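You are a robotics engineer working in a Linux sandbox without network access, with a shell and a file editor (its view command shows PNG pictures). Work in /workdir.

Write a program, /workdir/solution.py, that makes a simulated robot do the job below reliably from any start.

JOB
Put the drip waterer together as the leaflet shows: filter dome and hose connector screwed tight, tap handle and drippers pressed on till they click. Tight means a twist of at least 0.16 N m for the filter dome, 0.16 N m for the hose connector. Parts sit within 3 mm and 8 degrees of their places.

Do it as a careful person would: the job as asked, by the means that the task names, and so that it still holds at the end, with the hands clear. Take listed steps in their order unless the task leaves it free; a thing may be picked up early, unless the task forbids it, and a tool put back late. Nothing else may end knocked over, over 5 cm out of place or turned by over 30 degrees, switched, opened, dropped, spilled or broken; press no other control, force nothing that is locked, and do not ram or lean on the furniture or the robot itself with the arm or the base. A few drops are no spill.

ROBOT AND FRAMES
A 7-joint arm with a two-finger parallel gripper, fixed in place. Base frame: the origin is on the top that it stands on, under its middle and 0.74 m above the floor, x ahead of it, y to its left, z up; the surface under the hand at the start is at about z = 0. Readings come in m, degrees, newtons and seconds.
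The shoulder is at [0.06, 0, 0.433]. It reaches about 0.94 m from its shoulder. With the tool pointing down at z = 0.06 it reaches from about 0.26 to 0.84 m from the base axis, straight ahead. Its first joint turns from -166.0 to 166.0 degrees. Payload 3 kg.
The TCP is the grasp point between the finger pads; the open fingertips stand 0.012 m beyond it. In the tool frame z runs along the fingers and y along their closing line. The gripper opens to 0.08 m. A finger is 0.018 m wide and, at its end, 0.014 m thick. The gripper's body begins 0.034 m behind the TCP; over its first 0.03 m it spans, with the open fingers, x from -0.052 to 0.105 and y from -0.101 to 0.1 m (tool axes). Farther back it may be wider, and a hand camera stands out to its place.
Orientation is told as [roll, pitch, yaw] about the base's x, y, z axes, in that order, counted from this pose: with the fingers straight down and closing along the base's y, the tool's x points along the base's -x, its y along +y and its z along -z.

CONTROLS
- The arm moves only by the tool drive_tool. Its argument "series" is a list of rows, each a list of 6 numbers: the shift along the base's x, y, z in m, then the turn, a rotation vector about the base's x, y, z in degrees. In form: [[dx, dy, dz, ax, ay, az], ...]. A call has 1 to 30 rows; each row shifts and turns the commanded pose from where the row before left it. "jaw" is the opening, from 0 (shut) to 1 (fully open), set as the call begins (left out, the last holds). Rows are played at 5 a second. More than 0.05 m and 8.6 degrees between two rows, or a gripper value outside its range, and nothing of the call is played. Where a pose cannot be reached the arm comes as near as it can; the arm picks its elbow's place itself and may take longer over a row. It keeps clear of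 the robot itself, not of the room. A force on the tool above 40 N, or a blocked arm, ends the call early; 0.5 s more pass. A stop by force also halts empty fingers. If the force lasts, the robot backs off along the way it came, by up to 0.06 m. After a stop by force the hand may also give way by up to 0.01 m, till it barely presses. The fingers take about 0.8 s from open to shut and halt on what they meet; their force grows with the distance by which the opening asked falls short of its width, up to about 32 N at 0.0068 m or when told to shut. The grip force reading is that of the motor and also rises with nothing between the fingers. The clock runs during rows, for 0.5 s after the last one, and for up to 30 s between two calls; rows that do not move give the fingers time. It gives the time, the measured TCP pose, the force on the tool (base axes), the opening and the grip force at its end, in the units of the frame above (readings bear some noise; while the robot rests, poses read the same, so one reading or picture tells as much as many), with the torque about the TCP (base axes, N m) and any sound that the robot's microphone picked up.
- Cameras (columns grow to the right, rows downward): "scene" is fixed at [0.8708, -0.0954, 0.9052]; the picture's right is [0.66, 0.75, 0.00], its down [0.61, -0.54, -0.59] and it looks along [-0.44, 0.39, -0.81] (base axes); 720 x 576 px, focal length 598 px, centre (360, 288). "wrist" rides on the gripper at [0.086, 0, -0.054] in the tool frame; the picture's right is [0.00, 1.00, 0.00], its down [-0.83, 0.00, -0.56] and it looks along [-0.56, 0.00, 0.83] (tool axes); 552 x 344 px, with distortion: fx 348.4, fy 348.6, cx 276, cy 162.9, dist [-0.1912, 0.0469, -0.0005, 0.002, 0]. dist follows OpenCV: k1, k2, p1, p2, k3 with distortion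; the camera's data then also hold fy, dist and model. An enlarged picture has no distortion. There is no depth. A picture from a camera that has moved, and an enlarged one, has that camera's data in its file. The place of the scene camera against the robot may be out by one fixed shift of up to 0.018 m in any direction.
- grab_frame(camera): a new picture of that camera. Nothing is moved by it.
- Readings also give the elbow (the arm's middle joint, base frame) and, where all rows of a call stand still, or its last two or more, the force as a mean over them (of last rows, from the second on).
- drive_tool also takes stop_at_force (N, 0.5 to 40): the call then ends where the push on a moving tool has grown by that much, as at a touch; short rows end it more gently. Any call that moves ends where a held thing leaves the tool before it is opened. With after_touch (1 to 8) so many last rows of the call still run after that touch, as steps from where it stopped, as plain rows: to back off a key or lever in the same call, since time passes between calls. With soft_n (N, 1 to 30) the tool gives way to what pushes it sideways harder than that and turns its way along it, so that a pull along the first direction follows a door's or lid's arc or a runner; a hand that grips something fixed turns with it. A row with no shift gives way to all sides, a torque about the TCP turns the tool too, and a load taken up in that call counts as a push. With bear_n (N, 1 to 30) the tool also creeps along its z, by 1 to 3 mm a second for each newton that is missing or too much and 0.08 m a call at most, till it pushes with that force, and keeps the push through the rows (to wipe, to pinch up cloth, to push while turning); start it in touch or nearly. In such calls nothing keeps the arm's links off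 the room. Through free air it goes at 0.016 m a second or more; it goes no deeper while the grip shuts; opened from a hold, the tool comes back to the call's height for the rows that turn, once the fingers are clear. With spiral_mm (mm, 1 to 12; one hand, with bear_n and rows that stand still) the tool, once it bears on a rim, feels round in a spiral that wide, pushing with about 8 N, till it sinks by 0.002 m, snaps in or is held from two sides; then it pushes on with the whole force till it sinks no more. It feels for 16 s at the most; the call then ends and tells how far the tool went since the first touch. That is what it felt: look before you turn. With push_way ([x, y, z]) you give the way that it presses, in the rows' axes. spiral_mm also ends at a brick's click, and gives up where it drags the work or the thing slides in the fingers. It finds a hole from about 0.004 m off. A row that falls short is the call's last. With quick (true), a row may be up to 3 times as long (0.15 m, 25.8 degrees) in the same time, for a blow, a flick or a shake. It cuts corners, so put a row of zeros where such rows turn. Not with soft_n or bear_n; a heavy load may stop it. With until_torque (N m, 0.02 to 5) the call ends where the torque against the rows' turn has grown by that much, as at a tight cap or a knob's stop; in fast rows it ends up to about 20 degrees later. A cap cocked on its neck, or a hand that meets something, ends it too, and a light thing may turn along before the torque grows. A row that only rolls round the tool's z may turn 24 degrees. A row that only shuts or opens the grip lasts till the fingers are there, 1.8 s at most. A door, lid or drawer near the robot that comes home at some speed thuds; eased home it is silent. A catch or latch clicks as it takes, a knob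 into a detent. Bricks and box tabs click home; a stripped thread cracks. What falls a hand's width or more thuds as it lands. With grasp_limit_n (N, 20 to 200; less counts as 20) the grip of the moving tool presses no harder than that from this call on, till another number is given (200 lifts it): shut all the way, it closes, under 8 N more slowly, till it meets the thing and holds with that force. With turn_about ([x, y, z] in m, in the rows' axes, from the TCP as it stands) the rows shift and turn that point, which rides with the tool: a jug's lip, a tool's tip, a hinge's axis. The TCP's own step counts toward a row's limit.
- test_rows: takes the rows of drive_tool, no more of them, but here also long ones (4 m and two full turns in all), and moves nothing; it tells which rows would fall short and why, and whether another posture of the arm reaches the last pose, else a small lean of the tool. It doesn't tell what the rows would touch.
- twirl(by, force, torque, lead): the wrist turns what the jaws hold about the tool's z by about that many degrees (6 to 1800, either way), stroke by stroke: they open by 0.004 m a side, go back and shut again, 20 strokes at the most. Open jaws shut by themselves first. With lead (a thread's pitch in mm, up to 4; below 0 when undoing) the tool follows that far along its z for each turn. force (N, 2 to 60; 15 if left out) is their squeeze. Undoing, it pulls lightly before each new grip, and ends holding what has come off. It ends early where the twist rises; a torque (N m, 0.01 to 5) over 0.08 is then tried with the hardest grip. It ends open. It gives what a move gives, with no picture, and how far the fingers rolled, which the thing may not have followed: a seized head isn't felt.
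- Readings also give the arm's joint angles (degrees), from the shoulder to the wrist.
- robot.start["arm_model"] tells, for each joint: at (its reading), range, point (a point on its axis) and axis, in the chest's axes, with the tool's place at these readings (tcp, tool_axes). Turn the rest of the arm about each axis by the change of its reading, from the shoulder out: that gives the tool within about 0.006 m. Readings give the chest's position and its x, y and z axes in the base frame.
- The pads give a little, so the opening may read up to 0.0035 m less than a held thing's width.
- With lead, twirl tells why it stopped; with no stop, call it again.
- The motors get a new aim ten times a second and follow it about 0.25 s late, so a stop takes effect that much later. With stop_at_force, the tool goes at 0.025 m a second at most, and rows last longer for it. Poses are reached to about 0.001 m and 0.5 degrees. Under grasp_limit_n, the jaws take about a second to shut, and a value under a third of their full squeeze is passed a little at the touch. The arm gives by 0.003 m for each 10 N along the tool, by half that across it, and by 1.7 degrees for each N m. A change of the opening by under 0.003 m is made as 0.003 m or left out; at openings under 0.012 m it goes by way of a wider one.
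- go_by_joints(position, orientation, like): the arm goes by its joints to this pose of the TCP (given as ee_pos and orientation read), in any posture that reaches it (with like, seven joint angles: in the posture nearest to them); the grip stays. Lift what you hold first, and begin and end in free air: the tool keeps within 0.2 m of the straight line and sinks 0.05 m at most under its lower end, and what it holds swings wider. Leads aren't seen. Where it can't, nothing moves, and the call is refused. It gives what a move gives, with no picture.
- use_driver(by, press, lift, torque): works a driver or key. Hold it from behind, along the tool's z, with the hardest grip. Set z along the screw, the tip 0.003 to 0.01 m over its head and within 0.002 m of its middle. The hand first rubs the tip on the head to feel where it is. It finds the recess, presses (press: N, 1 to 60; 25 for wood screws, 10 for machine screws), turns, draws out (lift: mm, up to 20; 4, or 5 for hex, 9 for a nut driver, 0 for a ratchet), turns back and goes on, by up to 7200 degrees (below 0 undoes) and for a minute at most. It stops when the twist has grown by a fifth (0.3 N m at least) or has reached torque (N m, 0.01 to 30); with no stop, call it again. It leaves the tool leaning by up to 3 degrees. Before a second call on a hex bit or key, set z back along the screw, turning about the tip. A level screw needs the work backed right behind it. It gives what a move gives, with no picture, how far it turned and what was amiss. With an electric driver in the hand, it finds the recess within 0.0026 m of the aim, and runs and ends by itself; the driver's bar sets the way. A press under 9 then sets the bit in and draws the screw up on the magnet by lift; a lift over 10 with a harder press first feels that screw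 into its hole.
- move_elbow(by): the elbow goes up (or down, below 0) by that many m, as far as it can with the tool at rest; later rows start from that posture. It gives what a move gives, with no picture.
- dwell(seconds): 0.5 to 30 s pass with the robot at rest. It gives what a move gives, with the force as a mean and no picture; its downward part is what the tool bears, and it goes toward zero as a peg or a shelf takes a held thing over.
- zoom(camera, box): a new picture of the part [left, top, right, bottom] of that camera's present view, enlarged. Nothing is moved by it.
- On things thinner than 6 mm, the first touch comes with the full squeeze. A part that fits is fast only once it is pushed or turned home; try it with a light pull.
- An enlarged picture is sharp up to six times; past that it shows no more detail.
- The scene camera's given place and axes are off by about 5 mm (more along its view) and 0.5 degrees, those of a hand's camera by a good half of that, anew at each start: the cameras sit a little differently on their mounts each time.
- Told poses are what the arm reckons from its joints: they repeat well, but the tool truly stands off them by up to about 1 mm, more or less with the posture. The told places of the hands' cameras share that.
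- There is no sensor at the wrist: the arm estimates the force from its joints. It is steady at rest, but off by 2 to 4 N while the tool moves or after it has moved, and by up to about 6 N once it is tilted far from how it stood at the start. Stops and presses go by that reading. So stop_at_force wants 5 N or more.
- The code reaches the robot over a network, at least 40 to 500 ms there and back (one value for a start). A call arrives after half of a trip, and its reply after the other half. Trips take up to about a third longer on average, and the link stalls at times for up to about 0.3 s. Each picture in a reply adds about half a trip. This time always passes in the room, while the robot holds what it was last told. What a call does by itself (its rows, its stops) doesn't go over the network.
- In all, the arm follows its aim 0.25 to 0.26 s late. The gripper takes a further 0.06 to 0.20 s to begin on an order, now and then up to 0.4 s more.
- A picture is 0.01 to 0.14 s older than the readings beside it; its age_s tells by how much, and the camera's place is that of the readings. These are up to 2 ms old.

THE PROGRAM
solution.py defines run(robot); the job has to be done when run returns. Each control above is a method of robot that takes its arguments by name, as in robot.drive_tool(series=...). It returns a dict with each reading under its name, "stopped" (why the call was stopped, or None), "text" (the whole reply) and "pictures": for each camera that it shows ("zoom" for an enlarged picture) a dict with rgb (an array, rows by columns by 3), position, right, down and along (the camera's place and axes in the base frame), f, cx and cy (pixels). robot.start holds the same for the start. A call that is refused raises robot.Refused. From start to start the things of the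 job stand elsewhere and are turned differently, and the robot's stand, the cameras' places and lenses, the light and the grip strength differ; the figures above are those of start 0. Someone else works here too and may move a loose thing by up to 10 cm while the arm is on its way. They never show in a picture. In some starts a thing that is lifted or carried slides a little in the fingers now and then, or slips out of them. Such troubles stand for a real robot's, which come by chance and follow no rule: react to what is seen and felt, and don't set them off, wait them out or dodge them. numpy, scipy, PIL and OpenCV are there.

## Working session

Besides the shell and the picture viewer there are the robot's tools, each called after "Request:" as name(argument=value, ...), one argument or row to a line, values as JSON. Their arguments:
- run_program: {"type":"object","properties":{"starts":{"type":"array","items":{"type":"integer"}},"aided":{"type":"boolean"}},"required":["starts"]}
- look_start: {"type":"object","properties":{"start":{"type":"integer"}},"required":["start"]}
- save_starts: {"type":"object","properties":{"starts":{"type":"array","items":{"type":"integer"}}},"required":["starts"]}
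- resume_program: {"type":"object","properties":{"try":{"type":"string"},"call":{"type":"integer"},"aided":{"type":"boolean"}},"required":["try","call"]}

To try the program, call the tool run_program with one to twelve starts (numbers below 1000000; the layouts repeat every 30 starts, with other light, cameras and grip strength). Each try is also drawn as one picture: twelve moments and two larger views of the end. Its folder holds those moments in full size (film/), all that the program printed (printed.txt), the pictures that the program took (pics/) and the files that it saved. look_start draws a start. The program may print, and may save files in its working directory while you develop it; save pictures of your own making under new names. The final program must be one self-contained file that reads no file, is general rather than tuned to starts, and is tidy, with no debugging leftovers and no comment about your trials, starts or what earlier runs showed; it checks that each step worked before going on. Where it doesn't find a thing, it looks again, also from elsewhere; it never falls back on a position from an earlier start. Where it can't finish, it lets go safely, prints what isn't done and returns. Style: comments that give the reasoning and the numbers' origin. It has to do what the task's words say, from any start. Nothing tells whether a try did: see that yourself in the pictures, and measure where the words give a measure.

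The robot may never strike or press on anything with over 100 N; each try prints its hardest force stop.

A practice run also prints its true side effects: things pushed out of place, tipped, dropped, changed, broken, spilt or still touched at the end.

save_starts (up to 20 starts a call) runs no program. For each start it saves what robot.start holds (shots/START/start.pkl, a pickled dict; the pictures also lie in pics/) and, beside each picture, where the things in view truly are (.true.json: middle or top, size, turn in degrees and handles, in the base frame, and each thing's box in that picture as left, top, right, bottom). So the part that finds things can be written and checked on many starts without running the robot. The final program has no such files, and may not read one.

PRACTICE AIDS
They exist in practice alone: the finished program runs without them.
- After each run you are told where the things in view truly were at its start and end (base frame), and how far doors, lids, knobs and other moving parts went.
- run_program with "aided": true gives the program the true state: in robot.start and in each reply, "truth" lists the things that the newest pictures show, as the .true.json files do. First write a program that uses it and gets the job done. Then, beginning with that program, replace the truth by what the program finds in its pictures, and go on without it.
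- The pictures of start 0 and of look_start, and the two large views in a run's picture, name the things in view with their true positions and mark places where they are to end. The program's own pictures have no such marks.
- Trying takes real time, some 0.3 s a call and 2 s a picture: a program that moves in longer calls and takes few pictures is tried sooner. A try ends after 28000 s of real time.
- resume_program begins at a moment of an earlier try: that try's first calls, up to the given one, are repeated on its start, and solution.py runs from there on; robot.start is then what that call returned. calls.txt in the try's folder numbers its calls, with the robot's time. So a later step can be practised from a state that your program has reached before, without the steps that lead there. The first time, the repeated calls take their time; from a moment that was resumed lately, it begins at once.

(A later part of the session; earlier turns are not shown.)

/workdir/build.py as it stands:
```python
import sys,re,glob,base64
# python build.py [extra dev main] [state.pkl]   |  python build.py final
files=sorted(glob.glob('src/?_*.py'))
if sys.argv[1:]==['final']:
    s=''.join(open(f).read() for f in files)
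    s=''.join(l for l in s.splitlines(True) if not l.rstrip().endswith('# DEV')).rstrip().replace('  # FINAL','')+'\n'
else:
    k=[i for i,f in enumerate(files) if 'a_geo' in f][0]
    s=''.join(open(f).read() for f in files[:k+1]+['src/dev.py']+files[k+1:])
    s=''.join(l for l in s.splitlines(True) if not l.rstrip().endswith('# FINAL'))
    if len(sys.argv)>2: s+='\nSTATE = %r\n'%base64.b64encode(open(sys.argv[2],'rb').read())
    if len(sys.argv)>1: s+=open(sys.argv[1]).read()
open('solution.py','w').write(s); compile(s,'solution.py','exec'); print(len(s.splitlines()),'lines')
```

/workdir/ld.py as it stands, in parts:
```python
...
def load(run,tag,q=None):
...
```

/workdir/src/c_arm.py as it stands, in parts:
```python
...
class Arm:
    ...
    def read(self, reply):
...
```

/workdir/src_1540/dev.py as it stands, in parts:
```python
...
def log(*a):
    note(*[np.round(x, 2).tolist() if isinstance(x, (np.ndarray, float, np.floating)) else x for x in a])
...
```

```bash
cd /workdir; cat runs/036_start22/printed.txt; ls runs/036_start22/pics | head -4; ls runs/036_start22/pics | wc -l; cat runs/036_start22/pics/$(ls runs/036_start22/pics | grep json | sed -n 30p) | head -c 500; echo; grep -v "^   \. " runs/037_start22/log.txt | sed -n '/STATE done1/,$p' | cut -c1-150 | head -42
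```

```text
the black dripper is nowhere to be seen; trying again
The drip waterer is put together.
000_scene.json
000_scene.png
000_wrist.json
000_wrist.png
430
{"position": [0.3077, 0.3616, 0.1779], "right": [0.8668, -0.4987, 0.0019], "down": [-0.4152, -0.7195, 0.5567], "along": [-0.2762, -0.4834, -0.8307], "f": 669.5, "cx": 277.9, "cy": 175.0, "age_s": 0.036}
STATE done1 clock 129.8
   guess filter cartridge 0.98 [0.96, 0.84] [104.36, 323.57, 31.56] 0.32
   guess filter cartridge 0.9 [0.96, 0.87] [104.32, 323.58, 31.52] 0.3
   guess filter cartridge 0.75 [0.14, 0.38] [88.59, 323.72, 13.59] 86.21
   guess filter cartridge 0.72 [0.35, 0.14] [98.79, 309.66, 15.15] 87.62
   guess filter cartridge 0.52 [0.21, 0.09] [107.81, 334.26, 29.64] 9.3
located filter cartridge [104.36, 323.57, 31.56] tilt 0.32 heading 114.14
take filter cartridge x None 0.32 0.93
recheck [0.95, 0.87, 0.96] [-0.06, 0.04, 0.31, 0.03, -0.05, 0.0]
pick error [0.38, -0.02, 0.17, -0.02, 0.03, -0.1]
in hand filter cartridge 0.92 [0.2, -0.21, -0.1, -0.0, -0.02, 0.0]
TROUBLE the arm was stopped on its way: the held thing left the tool; the commanded pose is now the measured one
   moved: filter cartridge [322.29, 196.39, 72.67] [336.15, 240.44, 20.0] 0.82
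   guess filter cartridge 0.88 [0.94, 0.94] [336.41, 239.71, 20.19] 90.59
   guess filter cartridge 0.73 [0.21, 0.14] [329.81, 229.3, 32.15] 0.03
   guess filter cartridge 0.49 [0.05, 0.07] [315.38, 239.05, 32.02] 0.0
   guess filter cartridge 0.49 [0.1, 0.07] [325.36, 237.88, 31.92] 0.02
   guess filter cartridge 0.49 [0.03, 0.06] [325.06, 219.66, 32.01] 0.02
located filter cartridge [336.41, 239.71, 20.19] tilt 90.59 heading 44.92
take filter cartridge x (90, 0) 1.41 0.67
recheck [0.93, 0.84, 0.97] [-0.16, -0.1, -0.22, 0.28, -0.27, 0.12]
pick error [-0.48, 0.19, -0.67, -0.1, 0.0, -0.16]
in hand filter cartridge 0.95 [0.02, -0.11, 0.44, 0.0, -0.04, 0.0]
in hand filter cartridge 0.97 [1.16, -0.49, 0.02, 0.0, -0.03, 0.0]
put 7.53 90.03
   guess filter cartridge 0.82 [0.9, 0.91] [239.8, 365.69, 19.83] 89.45
   guess filter cartridge 0.78 [0.27, 0.15] [250.97, 371.32, 32.16] 0.03
   guess filter cartridge 0.5 [0.05, 0.1] [258.88, 356.16, 32.01] 0.03
   guess filter cartridge 0.49 [0.14, 0.04] [262.05, 375.97, 32.07] 0.01
   guess filter cartridge 0.47 [0.06, 0.24] [239.46, 366.7, 20.48] 89.69
located filter cartridge [239.8, 365.69, 19.83] tilt 89.45 heading 19.57
take filter cartridge x (0, 0) 25.45 2.37
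recheck [0.9, 0.84, 1.0] [-0.12, 0.02, 0.0, -0.06, 0.17, 0.17]
pick error [-0.37, -0.56, -0.6, -0.27, -0.26, -0.15]
in hand filter cartridge 0.86 [0.05, -0.73, 0.12, -0.0, -0.02, -0.0]
in hand filter cartridge 0.96 [-0.0, -0.51, 0.01, -0.0, -0.04, -0.0]
put 8.81 4.01
   guess filter cartridge 0.99 [0.9, 0.93] [238.64, 367.86, 31.82] 0.13
   guess filter cartridge 0.76 [0.16, 0.28] [249.47, 374.36, 18.23] 95.19
   guess filter cartridge 0.76 [0.38, 0.15] [237.41, 381.23, 18.59] 85.06
   guess filter cartridge 0.51 [0.17, 0.03] [239.65, 357.6, 31.98] 0.02
   guess filter cartridge 0.51 [0.16, 0.16] [232.46, 362.8, 32.11] 0.02
```

```bash
cd /workdir && grep -v "   guess" runs/037_start22/log.txt | sed 's/, /,/g' | awk '/^TROUBLE the arm was stopped/{n++} {a[NR]=$0} n==2&&!d{d=NR} END{for(i=d-9;i<=d+16;i++)print a[i]}' | cut -c1-170; cat > t23.py <<'EOF'
import json,glob,numpy as np,re
run='runs/036_start22'
calls=[l.split() for l in open(run+'/calls.txt') if l[0].isdigit()]
Z=[c for c in calls if c[3]=='zoom']; J=sorted(glob.glob(run+'/pics/*zoom.json'))
print(len(Z),len(J))
c,s=np.cos(np.radians(45)),np.sin(np.radians(45))
def mf(p): d=np.array(p[:2])*1000-[389,49]; return np.array([c*d[0]-s*d[1],s*d[0]+c*d[1],1000*p[2]]).round().astype(int).tolist()
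import sys
for z,j in zip(Z,J):
    if float(sys.argv[1])<float(z[1])<float(sys.argv[2]):
        d=json.load(open(j)); p=np.array(d['position']); a=np.array(d['along']); t=p+a*(0.02-p[2])/a[2]
        print(z[0],z[1],j[-12:-10] and j.split('/')[-1][:3],mf(p),'->',mf(t)[:2],round(d['f']),end=' | ')
EOF
python t23.py 0 0; ls runs/036_start22/film
```

```text
   . 277.5 drive [-0.3,0.5,-7.9,-0.2,-0.1,-0.0] {'stop_at_force': 7} [239.0,368.7,47.8] [0.1,-0.3,120.0] F [-0.7,-0.7,2.5] T [0.16,-0.3,0.1] w 37.8 0.1  
pick error [-0.42,-0.98,-0.04,0.02,-0.17,-0.0]
   . 278.6 drive [0.0,0.0,0.0,0.0,0.0,0.0] {'jaw': 0.0,'grasp_limit_n': 200} [239.0,368.7,47.9] [0.1,-0.3,120.0] F [-0.6,-0.9,2.4] T [0.19,-0.26,0.13] w 23.5 30.3  
   . 279.8 drive [0.0,0.0,20.0,0.0,0.0,0.0]  [238.9,368.3,67.8] [0.1,-0.3,120.0] F [1.2,-1.1,-0.4] T [0.23,-0.15,-0.2] w 23.5 30.1  
   . 280.9 dwell  {'seconds': 0.5} [238.8,368.3,67.6] [0.1,-0.3,120.0] F [1.2,-1.1,-0.4] T [0.22,-0.13,-0.2] w 23.5 29.7  
in hand filter cartridge 0.87 [0.05,-0.53,-0.3,-0.01,0.01,0.0]
   . 282.7 go_by dq 2.2  [251.0,343.5,82.4] [0.1,-0.3,117.9] F [-0.4,0.9,1.1] T [-0.15,-0.17,-0.15] w 23.5 29.8  
   . 283.6 go_by dq 0.2  [260.9,318.1,86.8] [0.0,-0.3,115.0] F [0.1,1.4,1.2] T [-0.35,-0.18,0.04] w 23.5 29.9  
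   . 284.8 go_by dq 2.2  [274.0,292.6,87.6] [0.0,-0.4,112.5] F [-0.7,-0.2,1.0] T [-0.07,-0.17,0.04] w 0.0 23.3 the held thing left the tool; the commanded pose is now the
TROUBLE the arm was stopped on its way: the held thing left the tool; the commanded pose is now the measured one
   . 286.0 drive [0.0,0.0,0.0,0.0,0.0,0.0] {'jaw': 0.3875} [274.0,292.7,87.6] [0.0,-0.3,112.5] F [-0.7,-0.2,1.0] T [-0.08,-0.18,0.03] w 31.0 0.1  
   . 287.0 drive [0.0,0.0,0.0,0.0,0.0,0.0] {'stop_at_force': 25} [274.0,292.7,87.6] [0.0,-0.4,112.5] F [-0.7,-0.2,1.0] T [-0.09,-0.17,0.02] w 31.0 0.0  
   . 288.8 go_by dq 2.0  [247.1,305.6,186.2] [-0.1,6.8,72.4] F [1.6,-0.3,-0.2] T [-0.05,-0.11,-0.08] w 31.0 0.1  
   . 290.6 go_by dq 2.1  [192.4,284.5,285.3] [-8.1,11.6,31.7] F [0.2,0.2,-0.2] T [-0.2,-0.33,-0.06] w 31.0 0.1  
   . 291.8 drive [0.0,0.0,0.0,0.0,0.0,0.0] {'jaw': 1.0} [191.8,284.1,285.6] [-8.1,11.5,31.7] F [0.4,0.3,0.1] T [-0.1,-0.26,-0.11] w 80.0 0.0  
   moved: filter cartridge [274.65,292.43,71.86] [479.17,489.73,12.0] 0.75
   . 293.6 go_by dq 8.8  [247.1,375.2,204.4] [2.0,-1.2,29.1] F [-0.5,-2.9,1.8] T [0.19,-0.43,-0.14] w 80.0 0.2  
   . 295.2 go_by dq 1.5  [341.9,410.6,149.9] [0.1,-25.5,30.0] F [-0.9,-1.4,3.0] T [-0.04,-0.19,0.14] w 80.0 0.1  
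   . 296.0 drive [0.0,0.0,0.0,0.0,0.0,0.0] {'jaw': 1.0} [341.9,410.4,149.8] [0.1,-25.6,30.0] F [-0.9,-1.4,3.0] T [-0.05,-0.19,0.13] w 80.0 0.0  
   . 298.7 go_by dq 0.8  [236.9,412.2,110.0] [-9.6,-0.4,115.8] F [0.7,-0.2,2.8] T [-0.15,-0.04,-0.03] w 80.0 0.0  
   . 300.8 go_by dq 1.1  [253.0,389.7,120.3] [2.5,23.7,-159.0] F [-2.0,-0.6,2.3] T [-0.03,-0.41,0.02] w 80.0 0.1  
   . 302.8 go_by dq 0.2  [333.0,450.2,188.0] [50.4,23.4,-64.2] F [0.4,-3.4,1.0] T [-0.21,-0.16,0.14] w 80.0 0.0  
   . 303.8 go_by dq 0.2  [333.0,450.5,158.3] [50.5,23.4,-64.1] F [3.0,-2.8,3.2] T [-0.06,0.02,0.32] w 80.0 0.1  
   . 304.6 drive [0.0,0.0,0.0,0.0,0.0,0.0] {'jaw': 1.0} [332.5,450.2,158.2] [50.4,23.4,-64.1] F [3.1,-2.7,3.2] T [-0.03,0.05,0.31] w 80.0 0.0  
located filter cartridge [478.18,489.37,12.69] tilt 89.98 heading -40.46
TROUBLE the filter cartridge can't be reached
213 213
00_0s.png
01_48s.png
02_92s.png
03_145s.png
04_226s.png
05_352s.png
06_484s.png
07_629s.png
08_780s.png
09_964s.png
10_1186s.png
11_1420s.png
```

View /workdir/runs/036_start22/film.png

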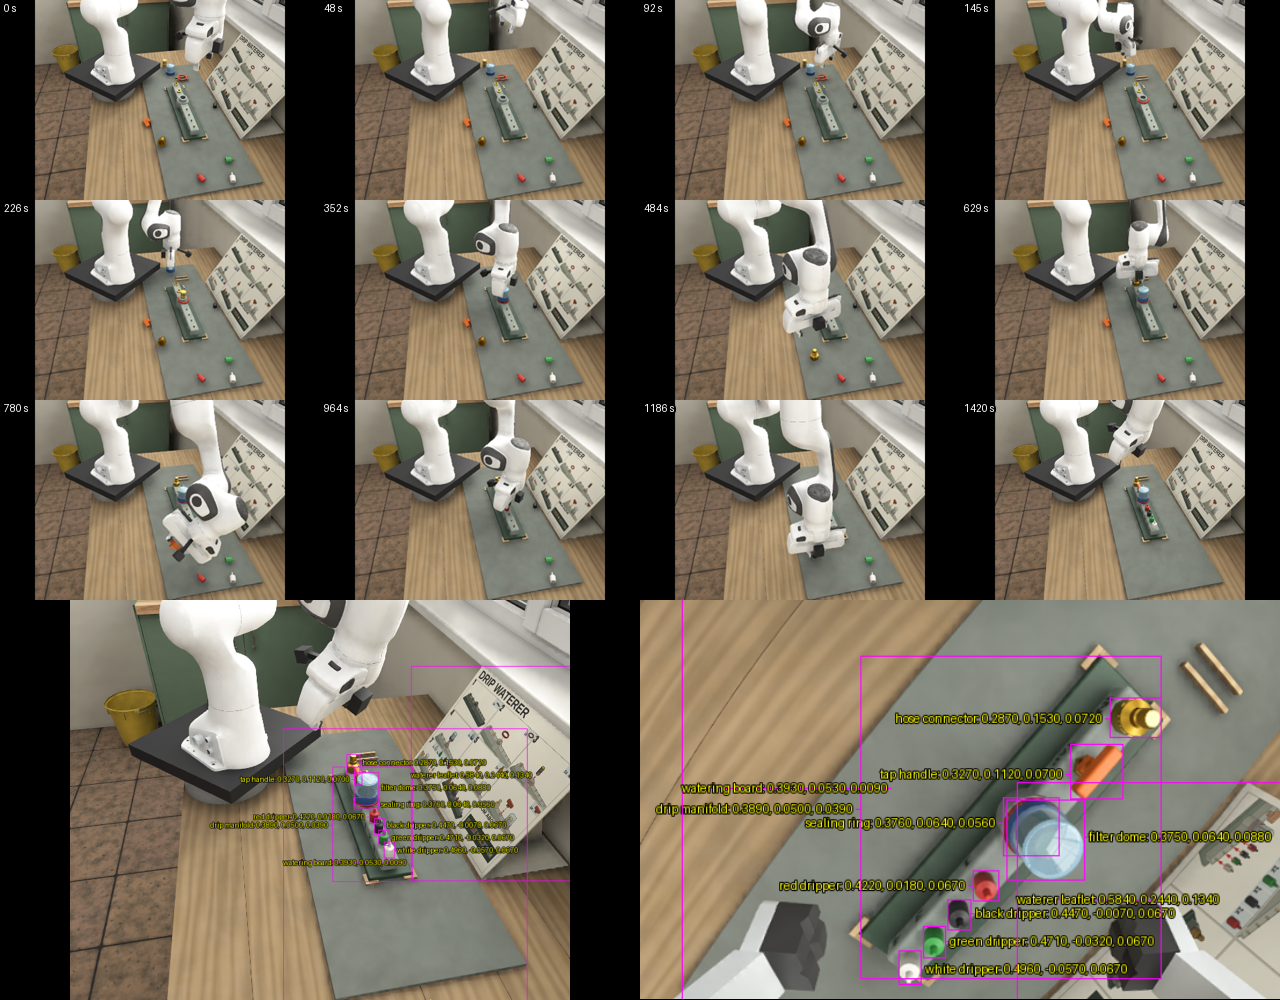

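```bash
cd /workdir && cat > t24.py <<'EOF'
import sys,numpy as np
calls=[l.split() for l in open('runs/'+sys.argv[1]+'/calls.txt') if l[0].isdigit()]
t=np.array([float(c[1]) for c in calls]); d=np.diff(np.r_[0,t]); k=[c[3][0]+c[3][1] for c in calls]
s=lambda a,b:' '.join(f'{k[i]}{d[i]:.1f}' for i in range(max(a,0),min(b,len(k))))
if len(sys.argv)>2: print(s(int(sys.argv[2])-1,int(sys.argv[3])))
else:
    for i in range(2,len(k)):
        if k[i]=='dr' and d[i]<float(0.72): print(i+1,t[i],s(i-4,i),'['+s(i,i+1)+']',s(i+1,i+4))
EOF
python t24.py 036_start22 | head -30; echo; python t24.py 036_start20 | head
```

```text
50 68.8 go1.4 dr1.5 zo0.1 go2.2 [dr0.7] zo0.1 zo0.3 go1.4
58 73.9 dr0.8 zo0.1 zo0.3 go1.4 [dr0.7] zo0.1 zo0.4 go2.1
119 138.2 dr1.4 zo0.1 zo0.3 go2.5 [dr0.7] zo0.1 zo0.3 dr3.0
173 207.7 dr1.5 zo0.1 zo0.3 go2.2 [dr0.7] zo0.1 zo0.3 dr3.5
781 1025.2 go2.8 go2.5 go2.3 go1.6 [dr0.7] zo0.1 go1.7 go1.6
805 1058.4 zo0.1 dr1.1 go2.5 go2.4 [dr0.7] zo0.1 go1.7 dr0.8
```

```bash
cd /workdir && python t24.py 036_start20 84 118; echo; python t24.py 036_start22 836 935; echo; python t24.py 036_start22 60 135; cat > m8.py <<'EOF'


def run(robot):
    print(robot.start["text"][:700])
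EOF
```

```text
dr1.2 dr2.7 dw1.4 zo0.3 dr1.4 dw1.3 zo0.3 dr1.7 dr1.4 dr1.4 dr5.1 dr1.2 dr2.4 dr3.2 dw1.3 zo0.3 go2.2 dr1.8 zo0.3 zo0.6 go2.7 dr1.0 zo0.3 zo0.6 dr3.8 go1.4 dw1.3 zo0.3 zo0.6 dr1.8 dr2.6 dr1.2 dr1.3 dw1.3 zo0.3

go1.0 dr0.8 zo0.0 zo0.3 go2.2 dr0.8 zo0.1 zo0.2 dr3.1 go1.7 dw1.1 zo0.1 zo0.1 dr1.5 dr2.4 dr1.0 dr1.2 dw1.1 zo0.1 go3.1 go1.0 go1.1 go1.1 go1.0 go1.1 dw1.1 zo0.0 zo0.2 dr1.3 dr2.3 dr1.0 dw1.1 dr1.4 go1.1 dr1.2 zo0.1 zo0.2 go2.2 dr0.8 zo0.1 zo0.2 dr1.6 go2.7 go2.6 dw1.1 zo0.1 zo0.2 dr1.5 dr2.6 dr1.2 dr1.2 dw1.1 zo0.1 go1.6 go1.1 go1.2 go1.1 go1.1 go1.1 dw1.1 zo0.1 zo0.2 dr1.1 dr2.4 dr1.0 dw1.0 dr1.4 go1.8 go1.6 go1.0 dr1.2 zo0.0 zo0.3 go2.3 dr0.8 zo0.1 zo0.2 dr2.3 go1.2 dw1.0 zo0.1 zo0.2 dr1.5 dr2.4 dr1.0 dr1.2 dw1.1 zo0.1 go1.3 go0.9 go0.8 go0.9 go0.9 go0.9 dw1.1 zo0.1 zo0.1 dr1.7 dr4.0 dr2.2

zo0.4 go2.1 go2.0 dr0.8 zo0.1 zo0.3 go1.4 dr0.8 zo0.1 zo0.3 go2.0 go1.9 dr0.8 zo0.1 zo0.4 go2.7 go2.1 dr0.8 zo0.1 zo0.3 go2.3 dr0.8 zo0.1 zo0.3 dr1.9 go2.0 go1.8 dw1.1 zo0.1 zo0.3 dr1.5 dr2.6 dr1.6 dr1.1 dw1.1 zo0.1 go1.3 go0.9 go0.9 go0.9 go1.0 go1.0 go1.0 go1.0 dw1.0 zo0.1 zo0.2 dr1.5 dr2.1 dr1.0 dr2.4 dw1.1 zo0.1 go1.8 go1.7 dr1.4 zo0.1 zo0.3 go2.5 dr0.7 zo0.1 zo0.3 dr3.0 go2.5 dw1.1 zo0.1 zo0.3 dr1.5 dr2.4 dr1.0 dr1.2 dw1.1 zo0.0 go1.7 go1.1 go1.0
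```

```bash
cd /workdir && cp m8.py solution.py
```

```text
(no output)
```

Request:
resume_program(
  try="036_start20",
  call=97,
)

```text
start 20: the program ran to its end; ended at 134 s after 0 calls; force stops 1, the hardest at 40 N; side effects: none; picture: runs/038_start20/film.png
truly, at the start (base frame, m): sealing ring middle [0.09, 0.37, 0.021], turned 0.0 degrees; filter cartridge middle [0.098, 0.439, 0.032], turned 102.0 degrees; filter dome middle [0.019, 0.342, 0.038], turned -76.0 degrees; hose connector middle [0.323, 0.062, 0.013], turned -68.0 degrees; tap handle middle [0.49, 0.199, 0.016], turned 2.0 degrees; red dripper middle [0.666, 0.401, 0.018], turned -73.0 degrees; black dripper middle [0.724, 0.276, 0.018], turned 113.0 degrees; green dripper middle [0.728, 0.361, 0.018], turned 159.0 degrees; white dripper middle [0.664, 0.297, 0.018], turned 134.0 degrees; drip manifold middle [0.34, 0.31, 0.039], turned 0.0 degrees; watering board middle [0.34, 0.315, 0.009], turned 0.0 degrees
truly, at the end (base frame, m): sealing ring middle [0.32, 0.309, 0.057], turned 78.0 degrees; filter dome middle [0.019, 0.342, 0.038], turned -76.0 degrees; hose connector middle [0.323, 0.062, 0.013], turned -68.0 degrees; tap handle middle [0.49, 0.199, 0.016], turned 2.0 degrees; red dripper middle [0.662, 0.4, 0.018], turned -171.0 degrees; black dripper middle [0.721, 0.274, 0.018], turned -148.0 degrees; green dripper middle [0.727, 0.358, 0.018], turned -100.0 degrees; white dripper middle [0.662, 0.294, 0.018], turned -127.0 degrees; drip manifold middle [0.34, 0.31, 0.039], turned 0.0 degrees; watering board middle [0.34, 0.315, 0.009], turned 0.0 degrees; waterer leaflet middle [0.34, 0.585, 0.134], turned 0.0 degrees
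clock: 134.3
ee_pos: [0.3203, 0.3101, 0.1225]
orientation: [0.0, 0.1, 74.9]
force: [2.0, -2.2, 0.1]
wrist_torque: [0.09, 0.18, 0.06]
grip_width: 0.0418
finger_force: 0.0
joint angles: [51.7, 20.4, -1.1, 152.4, 2.4, 7.3, -26.7]
elbow: [0.1769, 0.146, 0.7]
joints allow a turn about the tool's z of: [190.0, -230.0]
chest position: [0.0002, 0.0002, 0.433]
chest axes: [[1.0, 0.0, 0.0], [0.0, 1.0, 0.0], [0.0, 0.0, 1.0]]
stops so far: 1, the hardest at 40 N
```

Request:
resume_program(
  try="036_start22",
  call=835,
)

```text
start 22: the program ran to its end; ended at 1094 s after 0 calls; force stops 2, the hardest at 72 N; side effects: none; picture: runs/039_start22/film.png
truly, at the start (base frame, m): sealing ring middle [0.255, 0.269, 0.021], turned -45.0 degrees; filter cartridge middle [0.104, 0.323, 0.032], turned -165.0 degrees; filter dome middle [0.17, 0.284, 0.038], turned -49.0 degrees; hose connector middle [0.416, -0.163, 0.021], turned 157.0 degrees; tap handle middle [0.3, -0.107, 0.011], turned -27.0 degrees; red dripper middle [0.611, -0.223, 0.018], turned -101.0 degrees; black dripper middle [0.496, 0.158, 0.018], turned -148.0 degrees; green dripper middle [0.667, -0.099, 0.018], turned 132.0 degrees; white dripper middle [0.7, -0.162, 0.018], turned -144.0 degrees; drip manifold middle [0.389, 0.049, 0.039], turned -45.0 degrees; watering board middle [0.392, 0.053, 0.009], turned -45.0 degrees; waterer leaflet middle [0.584, 0.244, 0.134], turned -45.0 degrees
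truly, at the end (base frame, m): sealing ring middle [0.376, 0.064, 0.056], turned -105.0 degrees; filter dome middle [0.375, 0.064, 0.088], turned 105.0 degrees; hose connector middle [0.287, 0.153, 0.072], turned 43.0 degrees; tap handle middle [0.327, 0.112, 0.07], turned 135.0 degrees; red dripper middle [0.422, 0.018, 0.067], turned 46.0 degrees; black dripper middle [0.496, 0.158, 0.018], turned -148.0 degrees; green dripper middle [0.667, -0.099, 0.018], turned 132.0 degrees; white dripper middle [0.7, -0.162, 0.018], turned -144.0 degrees; waterer leaflet middle [0.584, 0.244, 0.134], turned -45.0 degrees; drip manifold middle [0.389, 0.05, 0.039], turned -45.0 degrees; watering board middle [0.393, 0.053, 0.009], turned -45.0 degrees
clock: 1094.4
ee_pos: [0.477, 0.1561, 0.1502]
orientation: [0.3, 0.4, 0.3]
force: [-0.2, 2.0, 1.4]
wrist_torque: [-0.23, -0.03, 0.02]
grip_width: 0.08
finger_force: 0.1
joint angles: [22.6, 18.4, -1.6, 146.4, 3.4, 15.5, 17.5]
elbow: [0.225, 0.0661, 0.7069]
chest position: [-0.0, -0.0002, 0.4329]
chest axes: [[1.0, -0.0002, 0.0], [0.0002, 1.0, 0.0], [0.0, 0.0, 1.0]]
stops so far: 2, the hardest at 72 N
```

```bash
cd /workdir; python - <<'EOF'
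import numpy as np
calls=[l.split() for l in open('runs/036_start22/calls.txt') if l[0].isdigit()]
t=np.array([float(c[1]) for c in calls]); d=np.diff(np.r_[0,t]); k=[c[3][:2] for c in calls]
i=0
while i<835:
    j=i
    while k[j]=='dr': j+=1
    if j-i>=5: print(i+1,'..',j,t[i],' '.join(f'{x:.1f}' for x in d[i:j]))
    i=j+1
EOF
grep -h -A9 "^press" runs/035_start153/log.txt | sed 's/, /,/g' | cut -c1-150 | head -0; grep -n "force on the tool passed" runs/0[23]*_start*/log.txt | sed 's/, /,/g' | cut -c6-175
```

```text
151 .. 164 171.8 1.7 3.2 2.2 2.2 2.2 1.4 1.3 1.0 1.2 3.8 2.2 2.1 2.2 1.6
208 .. 308 245.0 1.6 4.6 2.1 2.0 5.0 4.4 1.4 1.6 1.0 1.2 5.1 2.0 1.5 1.0 1.2 4.8 1.4 2.0 1.0 1.4 4.7 1.5 1.5 1.0 1.2 5.2 1.9 1.6 1.0 1.4 5.5 1.5 1.5 1.0 1.2 2.2 0.9 1.0 1.0 1.0 1.0 1.0 0.9 1.0 1.2 1.6 1.0 1.4 5.2 1.0 1.5 1.0 1.2 2.9 0.9 1.0 1.0 1.0 1.0 1.0 1.0 0.9 1.5 1.7 1.0 1.4 4.4 1.0 1.5 1.0 1.4 4.4 1.0 1.6 0.9 1.4 4.8 1.8 1.7 1.0 1.4 4.4 1.4 1.6 0.9 1.2 6.8 1.0 1.8 1.0 1.4 2.3 1.0 0.9 1.6 1.0 1.4 1.0 1.0 1.4 2.4
398 .. 510 527.1 1.7 3.2 2.2 5.6 1.0 1.5 1.0 1.2 2.6 1.0 0.9 1.0 1.0 1.0 1.0 0.9 1.0 1.0 1.6 1.0 1.0 4.8 1.4 1.6 1.0 1.0 5.2 1.4 1.6 1.0 1.1 4.4 1.9 1.6 1.0 1.0 5.6 1.9 1.7 1.0 1.0 5.1 1.2 1.6 1.0 1.0 5.2 1.4 1.6 0.9 1.0 2.5 1.0 1.0 0.9 1.0 1.0 1.0 1.0 1.0 0.9 1.6 1.0 1.0 5.2 1.4 1.6 1.0 1.2 3.0 0.9 1.0 1.0 1.0 1.0 1.0 1.0 0.9 1.5 1.6 1.0 1.0 5.2 1.5 1.5 1.0 1.0 1.6 1.0 1.0 0.9 1.0 1.0 1.0 1.0 1.0 1.4 1.6 1.0 1.0 3.0 1.0 1.0 1.0 1.0 1.4 1.6 1.0 1.0 0.9 1.0 1.0 2.5
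647 .. 653 852.6 1.7 4.3 2.1 2.2 2.2 1.9 2.4
722 .. 735 942.9 1.7 4.0 2.2 2.2 2.2 1.4 1.2 1.2 1.0 3.7 2.1 2.2 2.2 1.8
021_start5/log.txt:609:   . 858.8 drive [-0.3,4.1,24.7,0.0,0.0,0.0] {'stop_at_force': 25} [311.1,454.8,98.7] [-0.6,9.4,90.4] F [-1.0,1.0,4.4] T [-0.08,-0.16,-0.09] w 0.2 
025_start10/log.txt:1696:   . 2407.9 drive [0.0,0.0,-13.9,0.0,0.0,0.0]  [176.8,304.1,74.2] [0.2,0.6,-80.1] F [-1.9,1.3,-0.8] T [0.03,-0.17,-0.3] w 44.2 28.9 stopped in ro
025_start39/log.txt:660:   . 738.9 go_by dq 2.7  [331.3,362.6,137.5] [-0.5,-0.3,0.6] F [-0.1,0.5,-0.2] T [0.03,-0.09,0.04] w 79.9 0.1 the force on the tool passed its lim
025_start39/log.txt:661:TROUBLE the arm was stopped on its way: the force on the tool passed its limit at 40 N (the readings are from after the stop); the commanded pose 
025_start39/log.txt:757:   . 821.2 go_by dq 3.0  [342.5,346.3,137.6] [-0.1,0.1,0.1] F [0.6,-1.1,1.1] T [0.09,-0.02,0.09] w 79.9 0.0 the force on the tool passed its limit
025_start39/log.txt:758:TROUBLE the arm was stopped on its way: the force on the tool passed its limit at 50 N (the readings are from after the stop); the commanded pose 
025_start39/log.txt:760:   . 823.2 go_by dq 1.2  [334.2,358.2,137.6] [-0.1,0.1,0.1] F [0.9,0.7,0.0] T [0.04,0.09,0.01] w 79.9 0.1 the force on the tool passed its limit a
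025_start39/log.txt:761:TROUBLE the arm was stopped on its way: the force on the tool passed its limit at 40 N (the readings are from after the stop); the commanded pose 
035_start167/log.txt:89:   . 112.7 drive [0.0,0.0,51.9,0.0,0.0,0.0]  [346.5,-92.1,71.6] [0.0,0.0,-59.8] F [-0.4,0.8,-0.5] T [-0.15,0.18,0.04] w 41.8 0.0 stopped in row 1:
```

Request:
resume_program(
  try="036_start22",
  call=308,
)

```text
start 22: the program ran to its end; ended at 428 s after 0 calls; force stops 2, the hardest at 72 N; side effects: none; picture: runs/040_start22/film.png
truly, at the start (base frame, m): sealing ring middle [0.255, 0.269, 0.021], turned -45.0 degrees; filter cartridge middle [0.104, 0.323, 0.032], turned -165.0 degrees; filter dome middle [0.17, 0.284, 0.038], turned -49.0 degrees; hose connector middle [0.416, -0.163, 0.021], turned 157.0 degrees; tap handle middle [0.3, -0.107, 0.011], turned -27.0 degrees; red dripper middle [0.611, -0.223, 0.018], turned -101.0 degrees; black dripper middle [0.496, 0.158, 0.018], turned -148.0 degrees; green dripper middle [0.667, -0.099, 0.018], turned 132.0 degrees; white dripper middle [0.7, -0.162, 0.018], turned -144.0 degrees; drip manifold middle [0.389, 0.049, 0.039], turned -45.0 degrees; watering board middle [0.392, 0.053, 0.009], turned -45.0 degrees; waterer leaflet middle [0.584, 0.244, 0.134], turned -45.0 degrees
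truly, at the end (base frame, m): sealing ring middle [0.376, 0.064, 0.056], turned -105.0 degrees; filter dome middle [0.375, 0.064, 0.088], turned 105.0 degrees; hose connector middle [0.417, -0.163, 0.021], turned 157.0 degrees; tap handle middle [0.3, -0.108, 0.011], turned -28.0 degrees; red dripper middle [0.611, -0.223, 0.018], turned -101.0 degrees; black dripper middle [0.496, 0.158, 0.018], turned -148.0 degrees; green dripper middle [0.667, -0.099, 0.018], turned 132.0 degrees; white dripper middle [0.7, -0.162, 0.018], turned -144.0 degrees; drip manifold middle [0.389, 0.05, 0.039], turned -45.0 degrees; watering board middle [0.393, 0.053, 0.009], turned -45.0 degrees; waterer leaflet middle [0.584, 0.244, 0.134], turned -45.0 degrees
clock: 427.6
ee_pos: [0.3745, 0.0633, 0.1439]
orientation: [0.0, -0.1, 54.4]
force: [-0.2, -0.8, 0.3]
wrist_torque: [0.02, -0.39, -0.08]
grip_width: 0.0528
finger_force: 0.1
joint angles: [4.5, 9.6, 3.6, 167.8, -11.5, 2.5, -34.9]
elbow: [0.193, 0.0161, 0.7309]
joints allow a turn about the tool's z of: [210.0, -210.0]
chest position: [-0.0, -0.0001, 0.4329]
chest axes: [[1.0, 0.0, 0.0], [0.0, 1.0, 0.0], [0.0, 0.0, 1.0]]
stops so far: 2, the hardest at 72 N
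```

Request:
resume_program(
  try="036_start22",
  call=212,
)

```text
start 22: the program ran to its end; ended at 259 s after 0 calls; force stops 2, the hardest at 72 N; side effects: dw bowl is still touched; picture: runs/041_start22/film.png
truly, at the start (base frame, m): sealing ring middle [0.255, 0.269, 0.021], turned -45.0 degrees; filter cartridge middle [0.104, 0.323, 0.032], turned -165.0 degrees; filter dome middle [0.17, 0.284, 0.038], turned -49.0 degrees; hose connector middle [0.416, -0.163, 0.021], turned 157.0 degrees; tap handle middle [0.3, -0.107, 0.011], turned -27.0 degrees; red dripper middle [0.611, -0.223, 0.018], turned -101.0 degrees; black dripper middle [0.496, 0.158, 0.018], turned -148.0 degrees; green dripper middle [0.667, -0.099, 0.018], turned 132.0 degrees; white dripper middle [0.7, -0.162, 0.018], turned -144.0 degrees; drip manifold middle [0.389, 0.049, 0.039], turned -45.0 degrees; watering board middle [0.392, 0.053, 0.009], turned -45.0 degrees; waterer leaflet middle [0.584, 0.244, 0.134], turned -45.0 degrees
truly, at the end (base frame, m): sealing ring middle [0.375, 0.062, 0.057], turned -105.0 degrees; filter dome middle [0.375, 0.062, 0.096], turned 159.0 degrees; hose connector middle [0.416, -0.163, 0.021], turned 157.0 degrees; tap handle middle [0.3, -0.107, 0.011], turned -28.0 degrees; red dripper middle [0.611, -0.223, 0.018], turned -101.0 degrees; black dripper middle [0.496, 0.158, 0.018], turned -148.0 degrees; green dripper middle [0.667, -0.099, 0.018], turned 132.0 degrees; white dripper middle [0.7, -0.162, 0.018], turned -144.0 degrees; drip manifold middle [0.389, 0.048, 0.039], turned -45.0 degrees; watering board middle [0.392, 0.053, 0.009], turned -45.0 degrees; waterer leaflet middle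 [0.584, 0.244, 0.134], turned -45.0 degrees
clock: 258.7
ee_pos: [0.3744, 0.0618, 0.1131]
orientation: [0.2, 0.0, 60.2]
force: [-0.7, -0.9, 5.8]
mean force: [-0.86, 0.52, 9.34]
wrist_torque: [-0.15, -0.35, 0.08]
grip_width: 0.0452
finger_force: 29.7
joint angles: [12.5, 18.0, 4.2, 165.1, 22.2, -3.0, -65.9]
elbow: [0.23, 0.0441, 0.7081]
joints allow a turn about the tool's z of: [220.0, -210.0]
the tool went since the first touch: [0.0, -0.0001, 0.0]
chest position: [-0.0, -0.0001, 0.4329]
chest axes: [[1.0, 0.0, 0.0], [0.0, 1.0, 0.0], [0.0, 0.0, 1.0]]
stops so far: 2, the hardest at 72 N
stopped in row 8: it sank and bears again, or is held from two sides; the commanded pose is now the measured one
```

Request:
resume_program(
  try="036_start22",
  call=163,
)

```text
start 22: the program ran to its end; ended at 197 s after 0 calls; force stops 0; side effects: none; picture: runs/042_start22/film.png
truly, at the start (base frame, m): sealing ring middle [0.255, 0.269, 0.021], turned -45.0 degrees; filter cartridge middle [0.104, 0.323, 0.032], turned -165.0 degrees; filter dome middle [0.17, 0.284, 0.038], turned -49.0 degrees; hose connector middle [0.416, -0.163, 0.021], turned 157.0 degrees; tap handle middle [0.3, -0.107, 0.011], turned -27.0 degrees; red dripper middle [0.611, -0.223, 0.018], turned -101.0 degrees; black dripper middle [0.496, 0.158, 0.018], turned -148.0 degrees; green dripper middle [0.667, -0.099, 0.018], turned 132.0 degrees; white dripper middle [0.7, -0.162, 0.018], turned -144.0 degrees; drip manifold middle [0.389, 0.049, 0.039], turned -45.0 degrees; watering board middle [0.392, 0.053, 0.009], turned -45.0 degrees; waterer leaflet middle [0.584, 0.244, 0.134], turned -45.0 degrees
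truly, at the end (base frame, m): sealing ring middle [0.376, 0.063, 0.057], turned -105.0 degrees; filter cartridge middle [0.375, 0.064, 0.078], turned 165.0 degrees; filter dome middle [0.17, 0.284, 0.038], turned -49.0 degrees; hose connector middle [0.416, -0.163, 0.021], turned 157.0 degrees; tap handle middle [0.3, -0.107, 0.011], turned -27.0 degrees; red dripper middle [0.611, -0.223, 0.018], turned -101.0 degrees; black dripper middle [0.496, 0.158, 0.018], turned -148.0 degrees; green dripper middle [0.667, -0.099, 0.018], turned 132.0 degrees; white dripper middle [0.7, -0.162, 0.018], turned -144.0 degrees; drip manifold middle [0.389, 0.049, 0.039], turned -45.0 degrees; watering board middle [0.392, 0.053, 0.009], turned -45.0 degrees; waterer leaflet middle [0.584, 0.244, 0.134], turned -45.0 degrees
clock: 196.8
ee_pos: [0.3754, 0.0641, 0.1154]
orientation: [-0.3, 0.0, -150.1]
force: [-0.2, 0.3, 2.3]
mean force: [-0.12, 0.37, 3.28]
wrist_torque: [-0.04, -0.13, -0.03]
grip_width: 0.0
finger_force: 23.1
joint angles: [-6.3, 18.8, 4.0, 160.7, -57.6, 1.2, -154.9]
elbow: [0.24, -0.0139, 0.7061]
joints allow a turn about the tool's z of: [360.0, -60.0]
chest position: [-0.0, -0.0001, 0.4329]
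chest axes: [[1.0, 0.0, 0.0], [0.0, 1.0, 0.0], [0.0, 0.0, 1.0]]
```

```bash
cd /workdir && python t24.py 036_start22 164 214
```

```text
dr1.6 dw1.1 zo0.1 go1.7 go1.6 dr1.5 zo0.1 zo0.3 go2.2 dr0.7 zo0.1 zo0.3 dr3.5 go1.9 go1.7 go1.0 dw1.1 zo0.1 zo0.2 dr1.5 dr2.6 dr1.7 dr1.2 dw1.1 zo0.1 go2.0 go0.9 go1.0 go1.2 go1.1 go1.1 go1.1 go1.1 go1.0 go1.0 go1.1 go0.8 dw1.1 zo0.1 zo0.2 go1.5 dw1.0 zo0.1 zo0.2 dr1.6 dr4.6 dr2.1 dr2.0 dr5.0 dr4.4 dr1.4
```

Request:
resume_program(
  try="036_start22",
  call=209,
)

```text
start 22: the program ran to its end; ended at 250 s after 0 calls; force stops 0; side effects: dw bowl is still touched; picture: runs/043_start22/film.png
truly, at the start (base frame, m): sealing ring middle [0.255, 0.269, 0.021], turned -45.0 degrees; filter cartridge middle [0.104, 0.323, 0.032], turned -165.0 degrees; filter dome middle [0.17, 0.284, 0.038], turned -49.0 degrees; hose connector middle [0.416, -0.163, 0.021], turned 157.0 degrees; tap handle middle [0.3, -0.107, 0.011], turned -27.0 degrees; red dripper middle [0.611, -0.223, 0.018], turned -101.0 degrees; black dripper middle [0.496, 0.158, 0.018], turned -148.0 degrees; green dripper middle [0.667, -0.099, 0.018], turned 132.0 degrees; white dripper middle [0.7, -0.162, 0.018], turned -144.0 degrees; drip manifold middle [0.389, 0.049, 0.039], turned -45.0 degrees; watering board middle [0.392, 0.053, 0.009], turned -45.0 degrees; waterer leaflet middle [0.584, 0.244, 0.134], turned -45.0 degrees
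truly, at the end (base frame, m): sealing ring middle [0.376, 0.063, 0.057], turned -105.0 degrees; filter dome middle [0.375, 0.064, 0.109], turned 161.0 degrees; hose connector middle [0.416, -0.163, 0.021], turned 157.0 degrees; tap handle middle [0.3, -0.107, 0.011], turned -27.0 degrees; red dripper middle [0.611, -0.223, 0.018], turned -101.0 degrees; black dripper middle [0.496, 0.158, 0.018], turned -148.0 degrees; green dripper middle [0.667, -0.099, 0.018], turned 132.0 degrees; white dripper middle [0.7, -0.162, 0.018], turned -144.0 degrees; drip manifold middle [0.389, 0.05, 0.039], turned -45.0 degrees; watering board middle [0.392, 0.053, 0.009], turned -45.0 degrees; waterer leaflet middle [0.584, 0.244, 0.134], turned -45.0 degrees
clock: 249.6
ee_pos: [0.3743, 0.0632, 0.1197]
orientation: [0.0, 0.2, 60.0]
force: [0.0, -0.4, 5.1]
wrist_torque: [0.09, -0.26, -0.11]
grip_width: 0.0451
finger_force: 30.4
joint angles: [16.4, 16.3, 1.9, 165.3, 26.2, -1.6, -67.9]
elbow: [0.22, 0.0501, 0.7129]
joints allow a turn about the tool's z of: [220.0, -210.0]
chest position: [-0.0, -0.0001, 0.4329]
chest axes: [[1.0, 0.0, 0.0], [0.0, 1.0, 0.0], [0.0, 0.0, 1.0]]
```

Request:
resume_program(
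  try="036_start22",
  call=210,
)

```text
start 22: the program ran to its end; ended at 253 s after 0 calls; force stops 0; side effects: dw bowl is still touched; picture: runs/044_start22/film.png
truly, at the start (base frame, m): sealing ring middle [0.255, 0.269, 0.021], turned -45.0 degrees; filter cartridge middle [0.104, 0.323, 0.032], turned -165.0 degrees; filter dome middle [0.17, 0.284, 0.038], turned -49.0 degrees; hose connector middle [0.416, -0.163, 0.021], turned 157.0 degrees; tap handle middle [0.3, -0.107, 0.011], turned -27.0 degrees; red dripper middle [0.611, -0.223, 0.018], turned -101.0 degrees; black dripper middle [0.496, 0.158, 0.018], turned -148.0 degrees; green dripper middle [0.667, -0.099, 0.018], turned 132.0 degrees; white dripper middle [0.7, -0.162, 0.018], turned -144.0 degrees; drip manifold middle [0.389, 0.049, 0.039], turned -45.0 degrees; watering board middle [0.392, 0.053, 0.009], turned -45.0 degrees; waterer leaflet middle [0.584, 0.244, 0.134], turned -45.0 degrees
truly, at the end (base frame, m): sealing ring middle [0.375, 0.063, 0.057], turned -105.0 degrees; filter dome middle [0.375, 0.064, 0.096], turned 161.0 degrees; hose connector middle [0.416, -0.163, 0.021], turned 157.0 degrees; tap handle middle [0.3, -0.107, 0.011], turned -27.0 degrees; red dripper middle [0.611, -0.223, 0.018], turned -101.0 degrees; black dripper middle [0.496, 0.158, 0.018], turned -148.0 degrees; green dripper middle [0.667, -0.099, 0.018], turned 132.0 degrees; white dripper middle [0.7, -0.162, 0.018], turned -144.0 degrees; drip manifold middle [0.389, 0.049, 0.039], turned -45.0 degrees; watering board middle [0.392, 0.053, 0.009], turned -45.0 degrees; waterer leaflet middle [0.584, 0.244, 0.134], turned -45.0 degrees
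clock: 253.0
ee_pos: [0.3743, 0.0631, 0.1068]
orientation: [0.0, 0.3, 60.0]
force: [0.1, -0.8, 3.9]
wrist_torque: [0.04, -0.19, -0.05]
grip_width: 0.0451
finger_force: 30.4
joint angles: [13.1, 19.7, 4.9, 164.2, 26.0, -4.1, -68.2]
elbow: [0.238, 0.0491, 0.7029]
joints allow a turn about the tool's z of: [230.0, -220.0]
chest position: [-0.0, -0.0001, 0.4329]
chest axes: [[1.0, 0.0, 0.0], [0.0, 1.0, 0.0], [0.0, 0.0, 1.0]]
stopped in row 14: the force on the tool changed by as much as was asked; the commanded pose now lies on the row's line, as far along as the tool got
```

Request:
resume_program(
  try="036_start22",
  call=211,
)

```text
start 22: the program ran to its end; ended at 255 s after 0 calls; force stops 0; side effects: dw bowl is still touched; picture: runs/045_start22/film.png
truly, at the start (base frame, m): sealing ring middle [0.255, 0.269, 0.021], turned -45.0 degrees; filter cartridge middle [0.104, 0.323, 0.032], turned -165.0 degrees; filter dome middle [0.17, 0.284, 0.038], turned -49.0 degrees; hose connector middle [0.416, -0.163, 0.021], turned 157.0 degrees; tap handle middle [0.3, -0.107, 0.011], turned -27.0 degrees; red dripper middle [0.611, -0.223, 0.018], turned -101.0 degrees; black dripper middle [0.496, 0.158, 0.018], turned -148.0 degrees; green dripper middle [0.667, -0.099, 0.018], turned 132.0 degrees; white dripper middle [0.7, -0.162, 0.018], turned -144.0 degrees; drip manifold middle [0.389, 0.049, 0.039], turned -45.0 degrees; watering board middle [0.392, 0.053, 0.009], turned -45.0 degrees; waterer leaflet middle [0.584, 0.244, 0.134], turned -45.0 degrees
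truly, at the end (base frame, m): sealing ring middle [0.375, 0.063, 0.057], turned -105.0 degrees; filter dome middle [0.375, 0.064, 0.096], turned 161.0 degrees; hose connector middle [0.416, -0.163, 0.021], turned 157.0 degrees; tap handle middle [0.3, -0.107, 0.011], turned -27.0 degrees; red dripper middle [0.611, -0.223, 0.018], turned -101.0 degrees; black dripper middle [0.496, 0.158, 0.018], turned -148.0 degrees; green dripper middle [0.667, -0.099, 0.018], turned 132.0 degrees; white dripper middle [0.7, -0.162, 0.018], turned -144.0 degrees; drip manifold middle [0.389, 0.049, 0.039], turned -45.0 degrees; watering board middle [0.392, 0.053, 0.009], turned -45.0 degrees; waterer leaflet middle [0.584, 0.244, 0.134], turned -45.0 degrees
clock: 255.2
ee_pos: [0.3743, 0.0631, 0.1068]
orientation: [0.0, 0.2, 60.0]
force: [1.2, -0.7, 3.6]
mean force: [0.49, -0.59, 5.26]
wrist_torque: [0.03, -0.23, -0.04]
grip_width: 0.0451
finger_force: 29.6
joint angles: [13.1, 19.8, 4.9, 164.3, 25.9, -4.2, -68.2]
elbow: [0.238, 0.0481, 0.7031]
joints allow a turn about the tool's z of: [230.0, -220.0]
chest position: [-0.0, -0.0001, 0.4329]
chest axes: [[1.0, 0.0, 0.0], [0.0, 1.0, 0.0], [0.0, 0.0, 1.0]]
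```

```bash
cd /workdir; cat > t25.py <<'EOF'
import glob,re,collections
R=collections.defaultdict(list)
for f in sorted(glob.glob('runs/02[6-9]_start*/log.txt')+glob.glob('runs/03*_start*/log.txt')):
    name=None;L=open(f).read().splitlines()
    for i,l in enumerate(L):
        m=re.match(r'in hand (.*?) [\d.]+ \[',l)
        if m: name=m.group(1).split()[-1]
        if l.startswith('bear '):
            h=float(l.split()[1]); sp=[x for x in L[i+1:i+4] if x.startswith('spiral')]
            R[name].append((h,f[5:-8],sp[0][7:60] if sp else None))
for n,v in R.items():
    print(n,len(v),sorted(round(h,1) for h,_,_ in v) if n!='dripper' else collections.Counter(round(h) for h,_,_ in v))
    for h,f,s in v:
        if s: print('     ',h,f,re.sub(r'stopped in row \d+: ','',s)[:34])
EOF
python t25.py
```

```text
cartridge 33 [3.8, 5.8, 5.9, 6.4, 7.4, 7.5, 7.5, 7.6, 8.0, 8.3, 8.4, 8.4, 8.6, 8.6, 8.8, 8.9, 9.1, 9.2, 9.2, 9.2, 9.4, 9.4, 9.4, 9.4, 9.5, 9.6, 9.9, 9.9, 9.9, 10.0, 10.1, 10.3, 10.4]
dome 33 [7.9, 7.9, 7.9, 7.9, 8.0, 8.0, 8.0, 8.2, 8.2, 8.3, 8.3, 8.3, 8.3, 8.3, 8.3, 8.4, 8.4, 8.5, 8.6, 8.7, 8.7, 8.7, 8.8, 8.8, 8.8, 8.9, 8.9, 9.0, 9.0, 9.3, 9.3, 10.3, 10.9]
      8.32 026_start30 8.32 it sank and bears again, or i
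      8.93 026_start34 8.73 
      8.95 026_start34 8.95 it sank and bears again, or i
      9.02 026_start41 9.02 it sank and bears again, or i
      8.84 027_start69 8.74 it sank and bears again, or i
      10.35 028_start67 9.25 
      8.33 030_start13 8.33 it sank and bears again, or i
      8.35 030_start14 8.35 it sank and bears again, or i
      8.6 030_start15 8.5 it sank and bears again, or is
      9.35 030_start16 9.25 it sank and bears again, or i
      8.71 030_start17 8.61 it sank and bears again, or i
      10.92 032_start14 9.42 
      9.0 032_start14 9.0 it sank and bears again, or is
      8.52 033_start103 8.42 it sank and bears again, or i
      8.31 033_start128 8.21 it sank and bears again, or i
      8.75 033_start42 8.75 it sank and bears again, or i
      8.66 033_start45 8.66 it sank and bears again, or i
      8.41 033_start71 8.81 it sank and bears again, or i
      8.21 033_start99 8.21 it sank and bears again, or i
      8.32 034_start135 7.82 
      8.39 034_start160 5.79 
      8.84 034_start164 8.84 it sank and bears again, or i
      8.15 035_start135 8.15 it sank and bears again, or i
      8.73 035_start166 8.73 it sank and bears again, or i
      8.33 035_start167 8.23 it sank and bears again, or i
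      9.31 037_start20 9.31 it sank and bears again, or i
connector 32 [4.1, 4.5, 4.5, 4.5, 4.5, 4.5, 4.6, 4.6, 4.6, 4.7, 4.7, 4.7, 4.7, 4.8, 4.8, 4.8, 4.8, 4.8, 4.8, 4.9, 4.9, 4.9, 4.9, 4.9, 5.0, 5.0, 5.1, 5.1, 5.3, 5.3, 6.2, 6.4]
handle 32 [-0.6, -0.0, 0.0, 0.4, 0.4, 0.5, 0.6, 0.9, 1.0, 1.1, 1.1, 1.2, 1.2, 1.2, 1.2, 1.4, 1.4, 1.5, 1.5, 1.5, 1.6, 1.6, 1.6, 1.6, 1.7, 2.1, 4.2, 4.8, 5.1, 6.3, 8.2, 11.1]
      11.14 026_start33 0.74 it sank and bears again, or i
dripper 121 Counter({1: 55, 0: 27, 2: 22, 12: 7, -1: 4, 11: 2, 3: 1, 13: 1, 7: 1, 4: 1})
      11.87 026_start30 0.97 it sank and bears again, or i
      11.88 026_start34 2.18 it sank and bears again, or i
      11.43 027_start61 0.53 it sank and bears again, or i
      11.67 030_start13 2.17 it sank and bears again, or i
      12.0 030_start15 1.3 it sank and bears again, or is
      11.42 032_start14 2.12 it sank and bears again, or i
      12.61 033_start128 2.91 it sank and bears again, or i
      11.65 033_start42 2.25 it sank and bears again, or i
      11.88 033_start42 0.68 it sank and bears again, or i
      12.29 035_start190 2.09 it sank and bears again, or i
```

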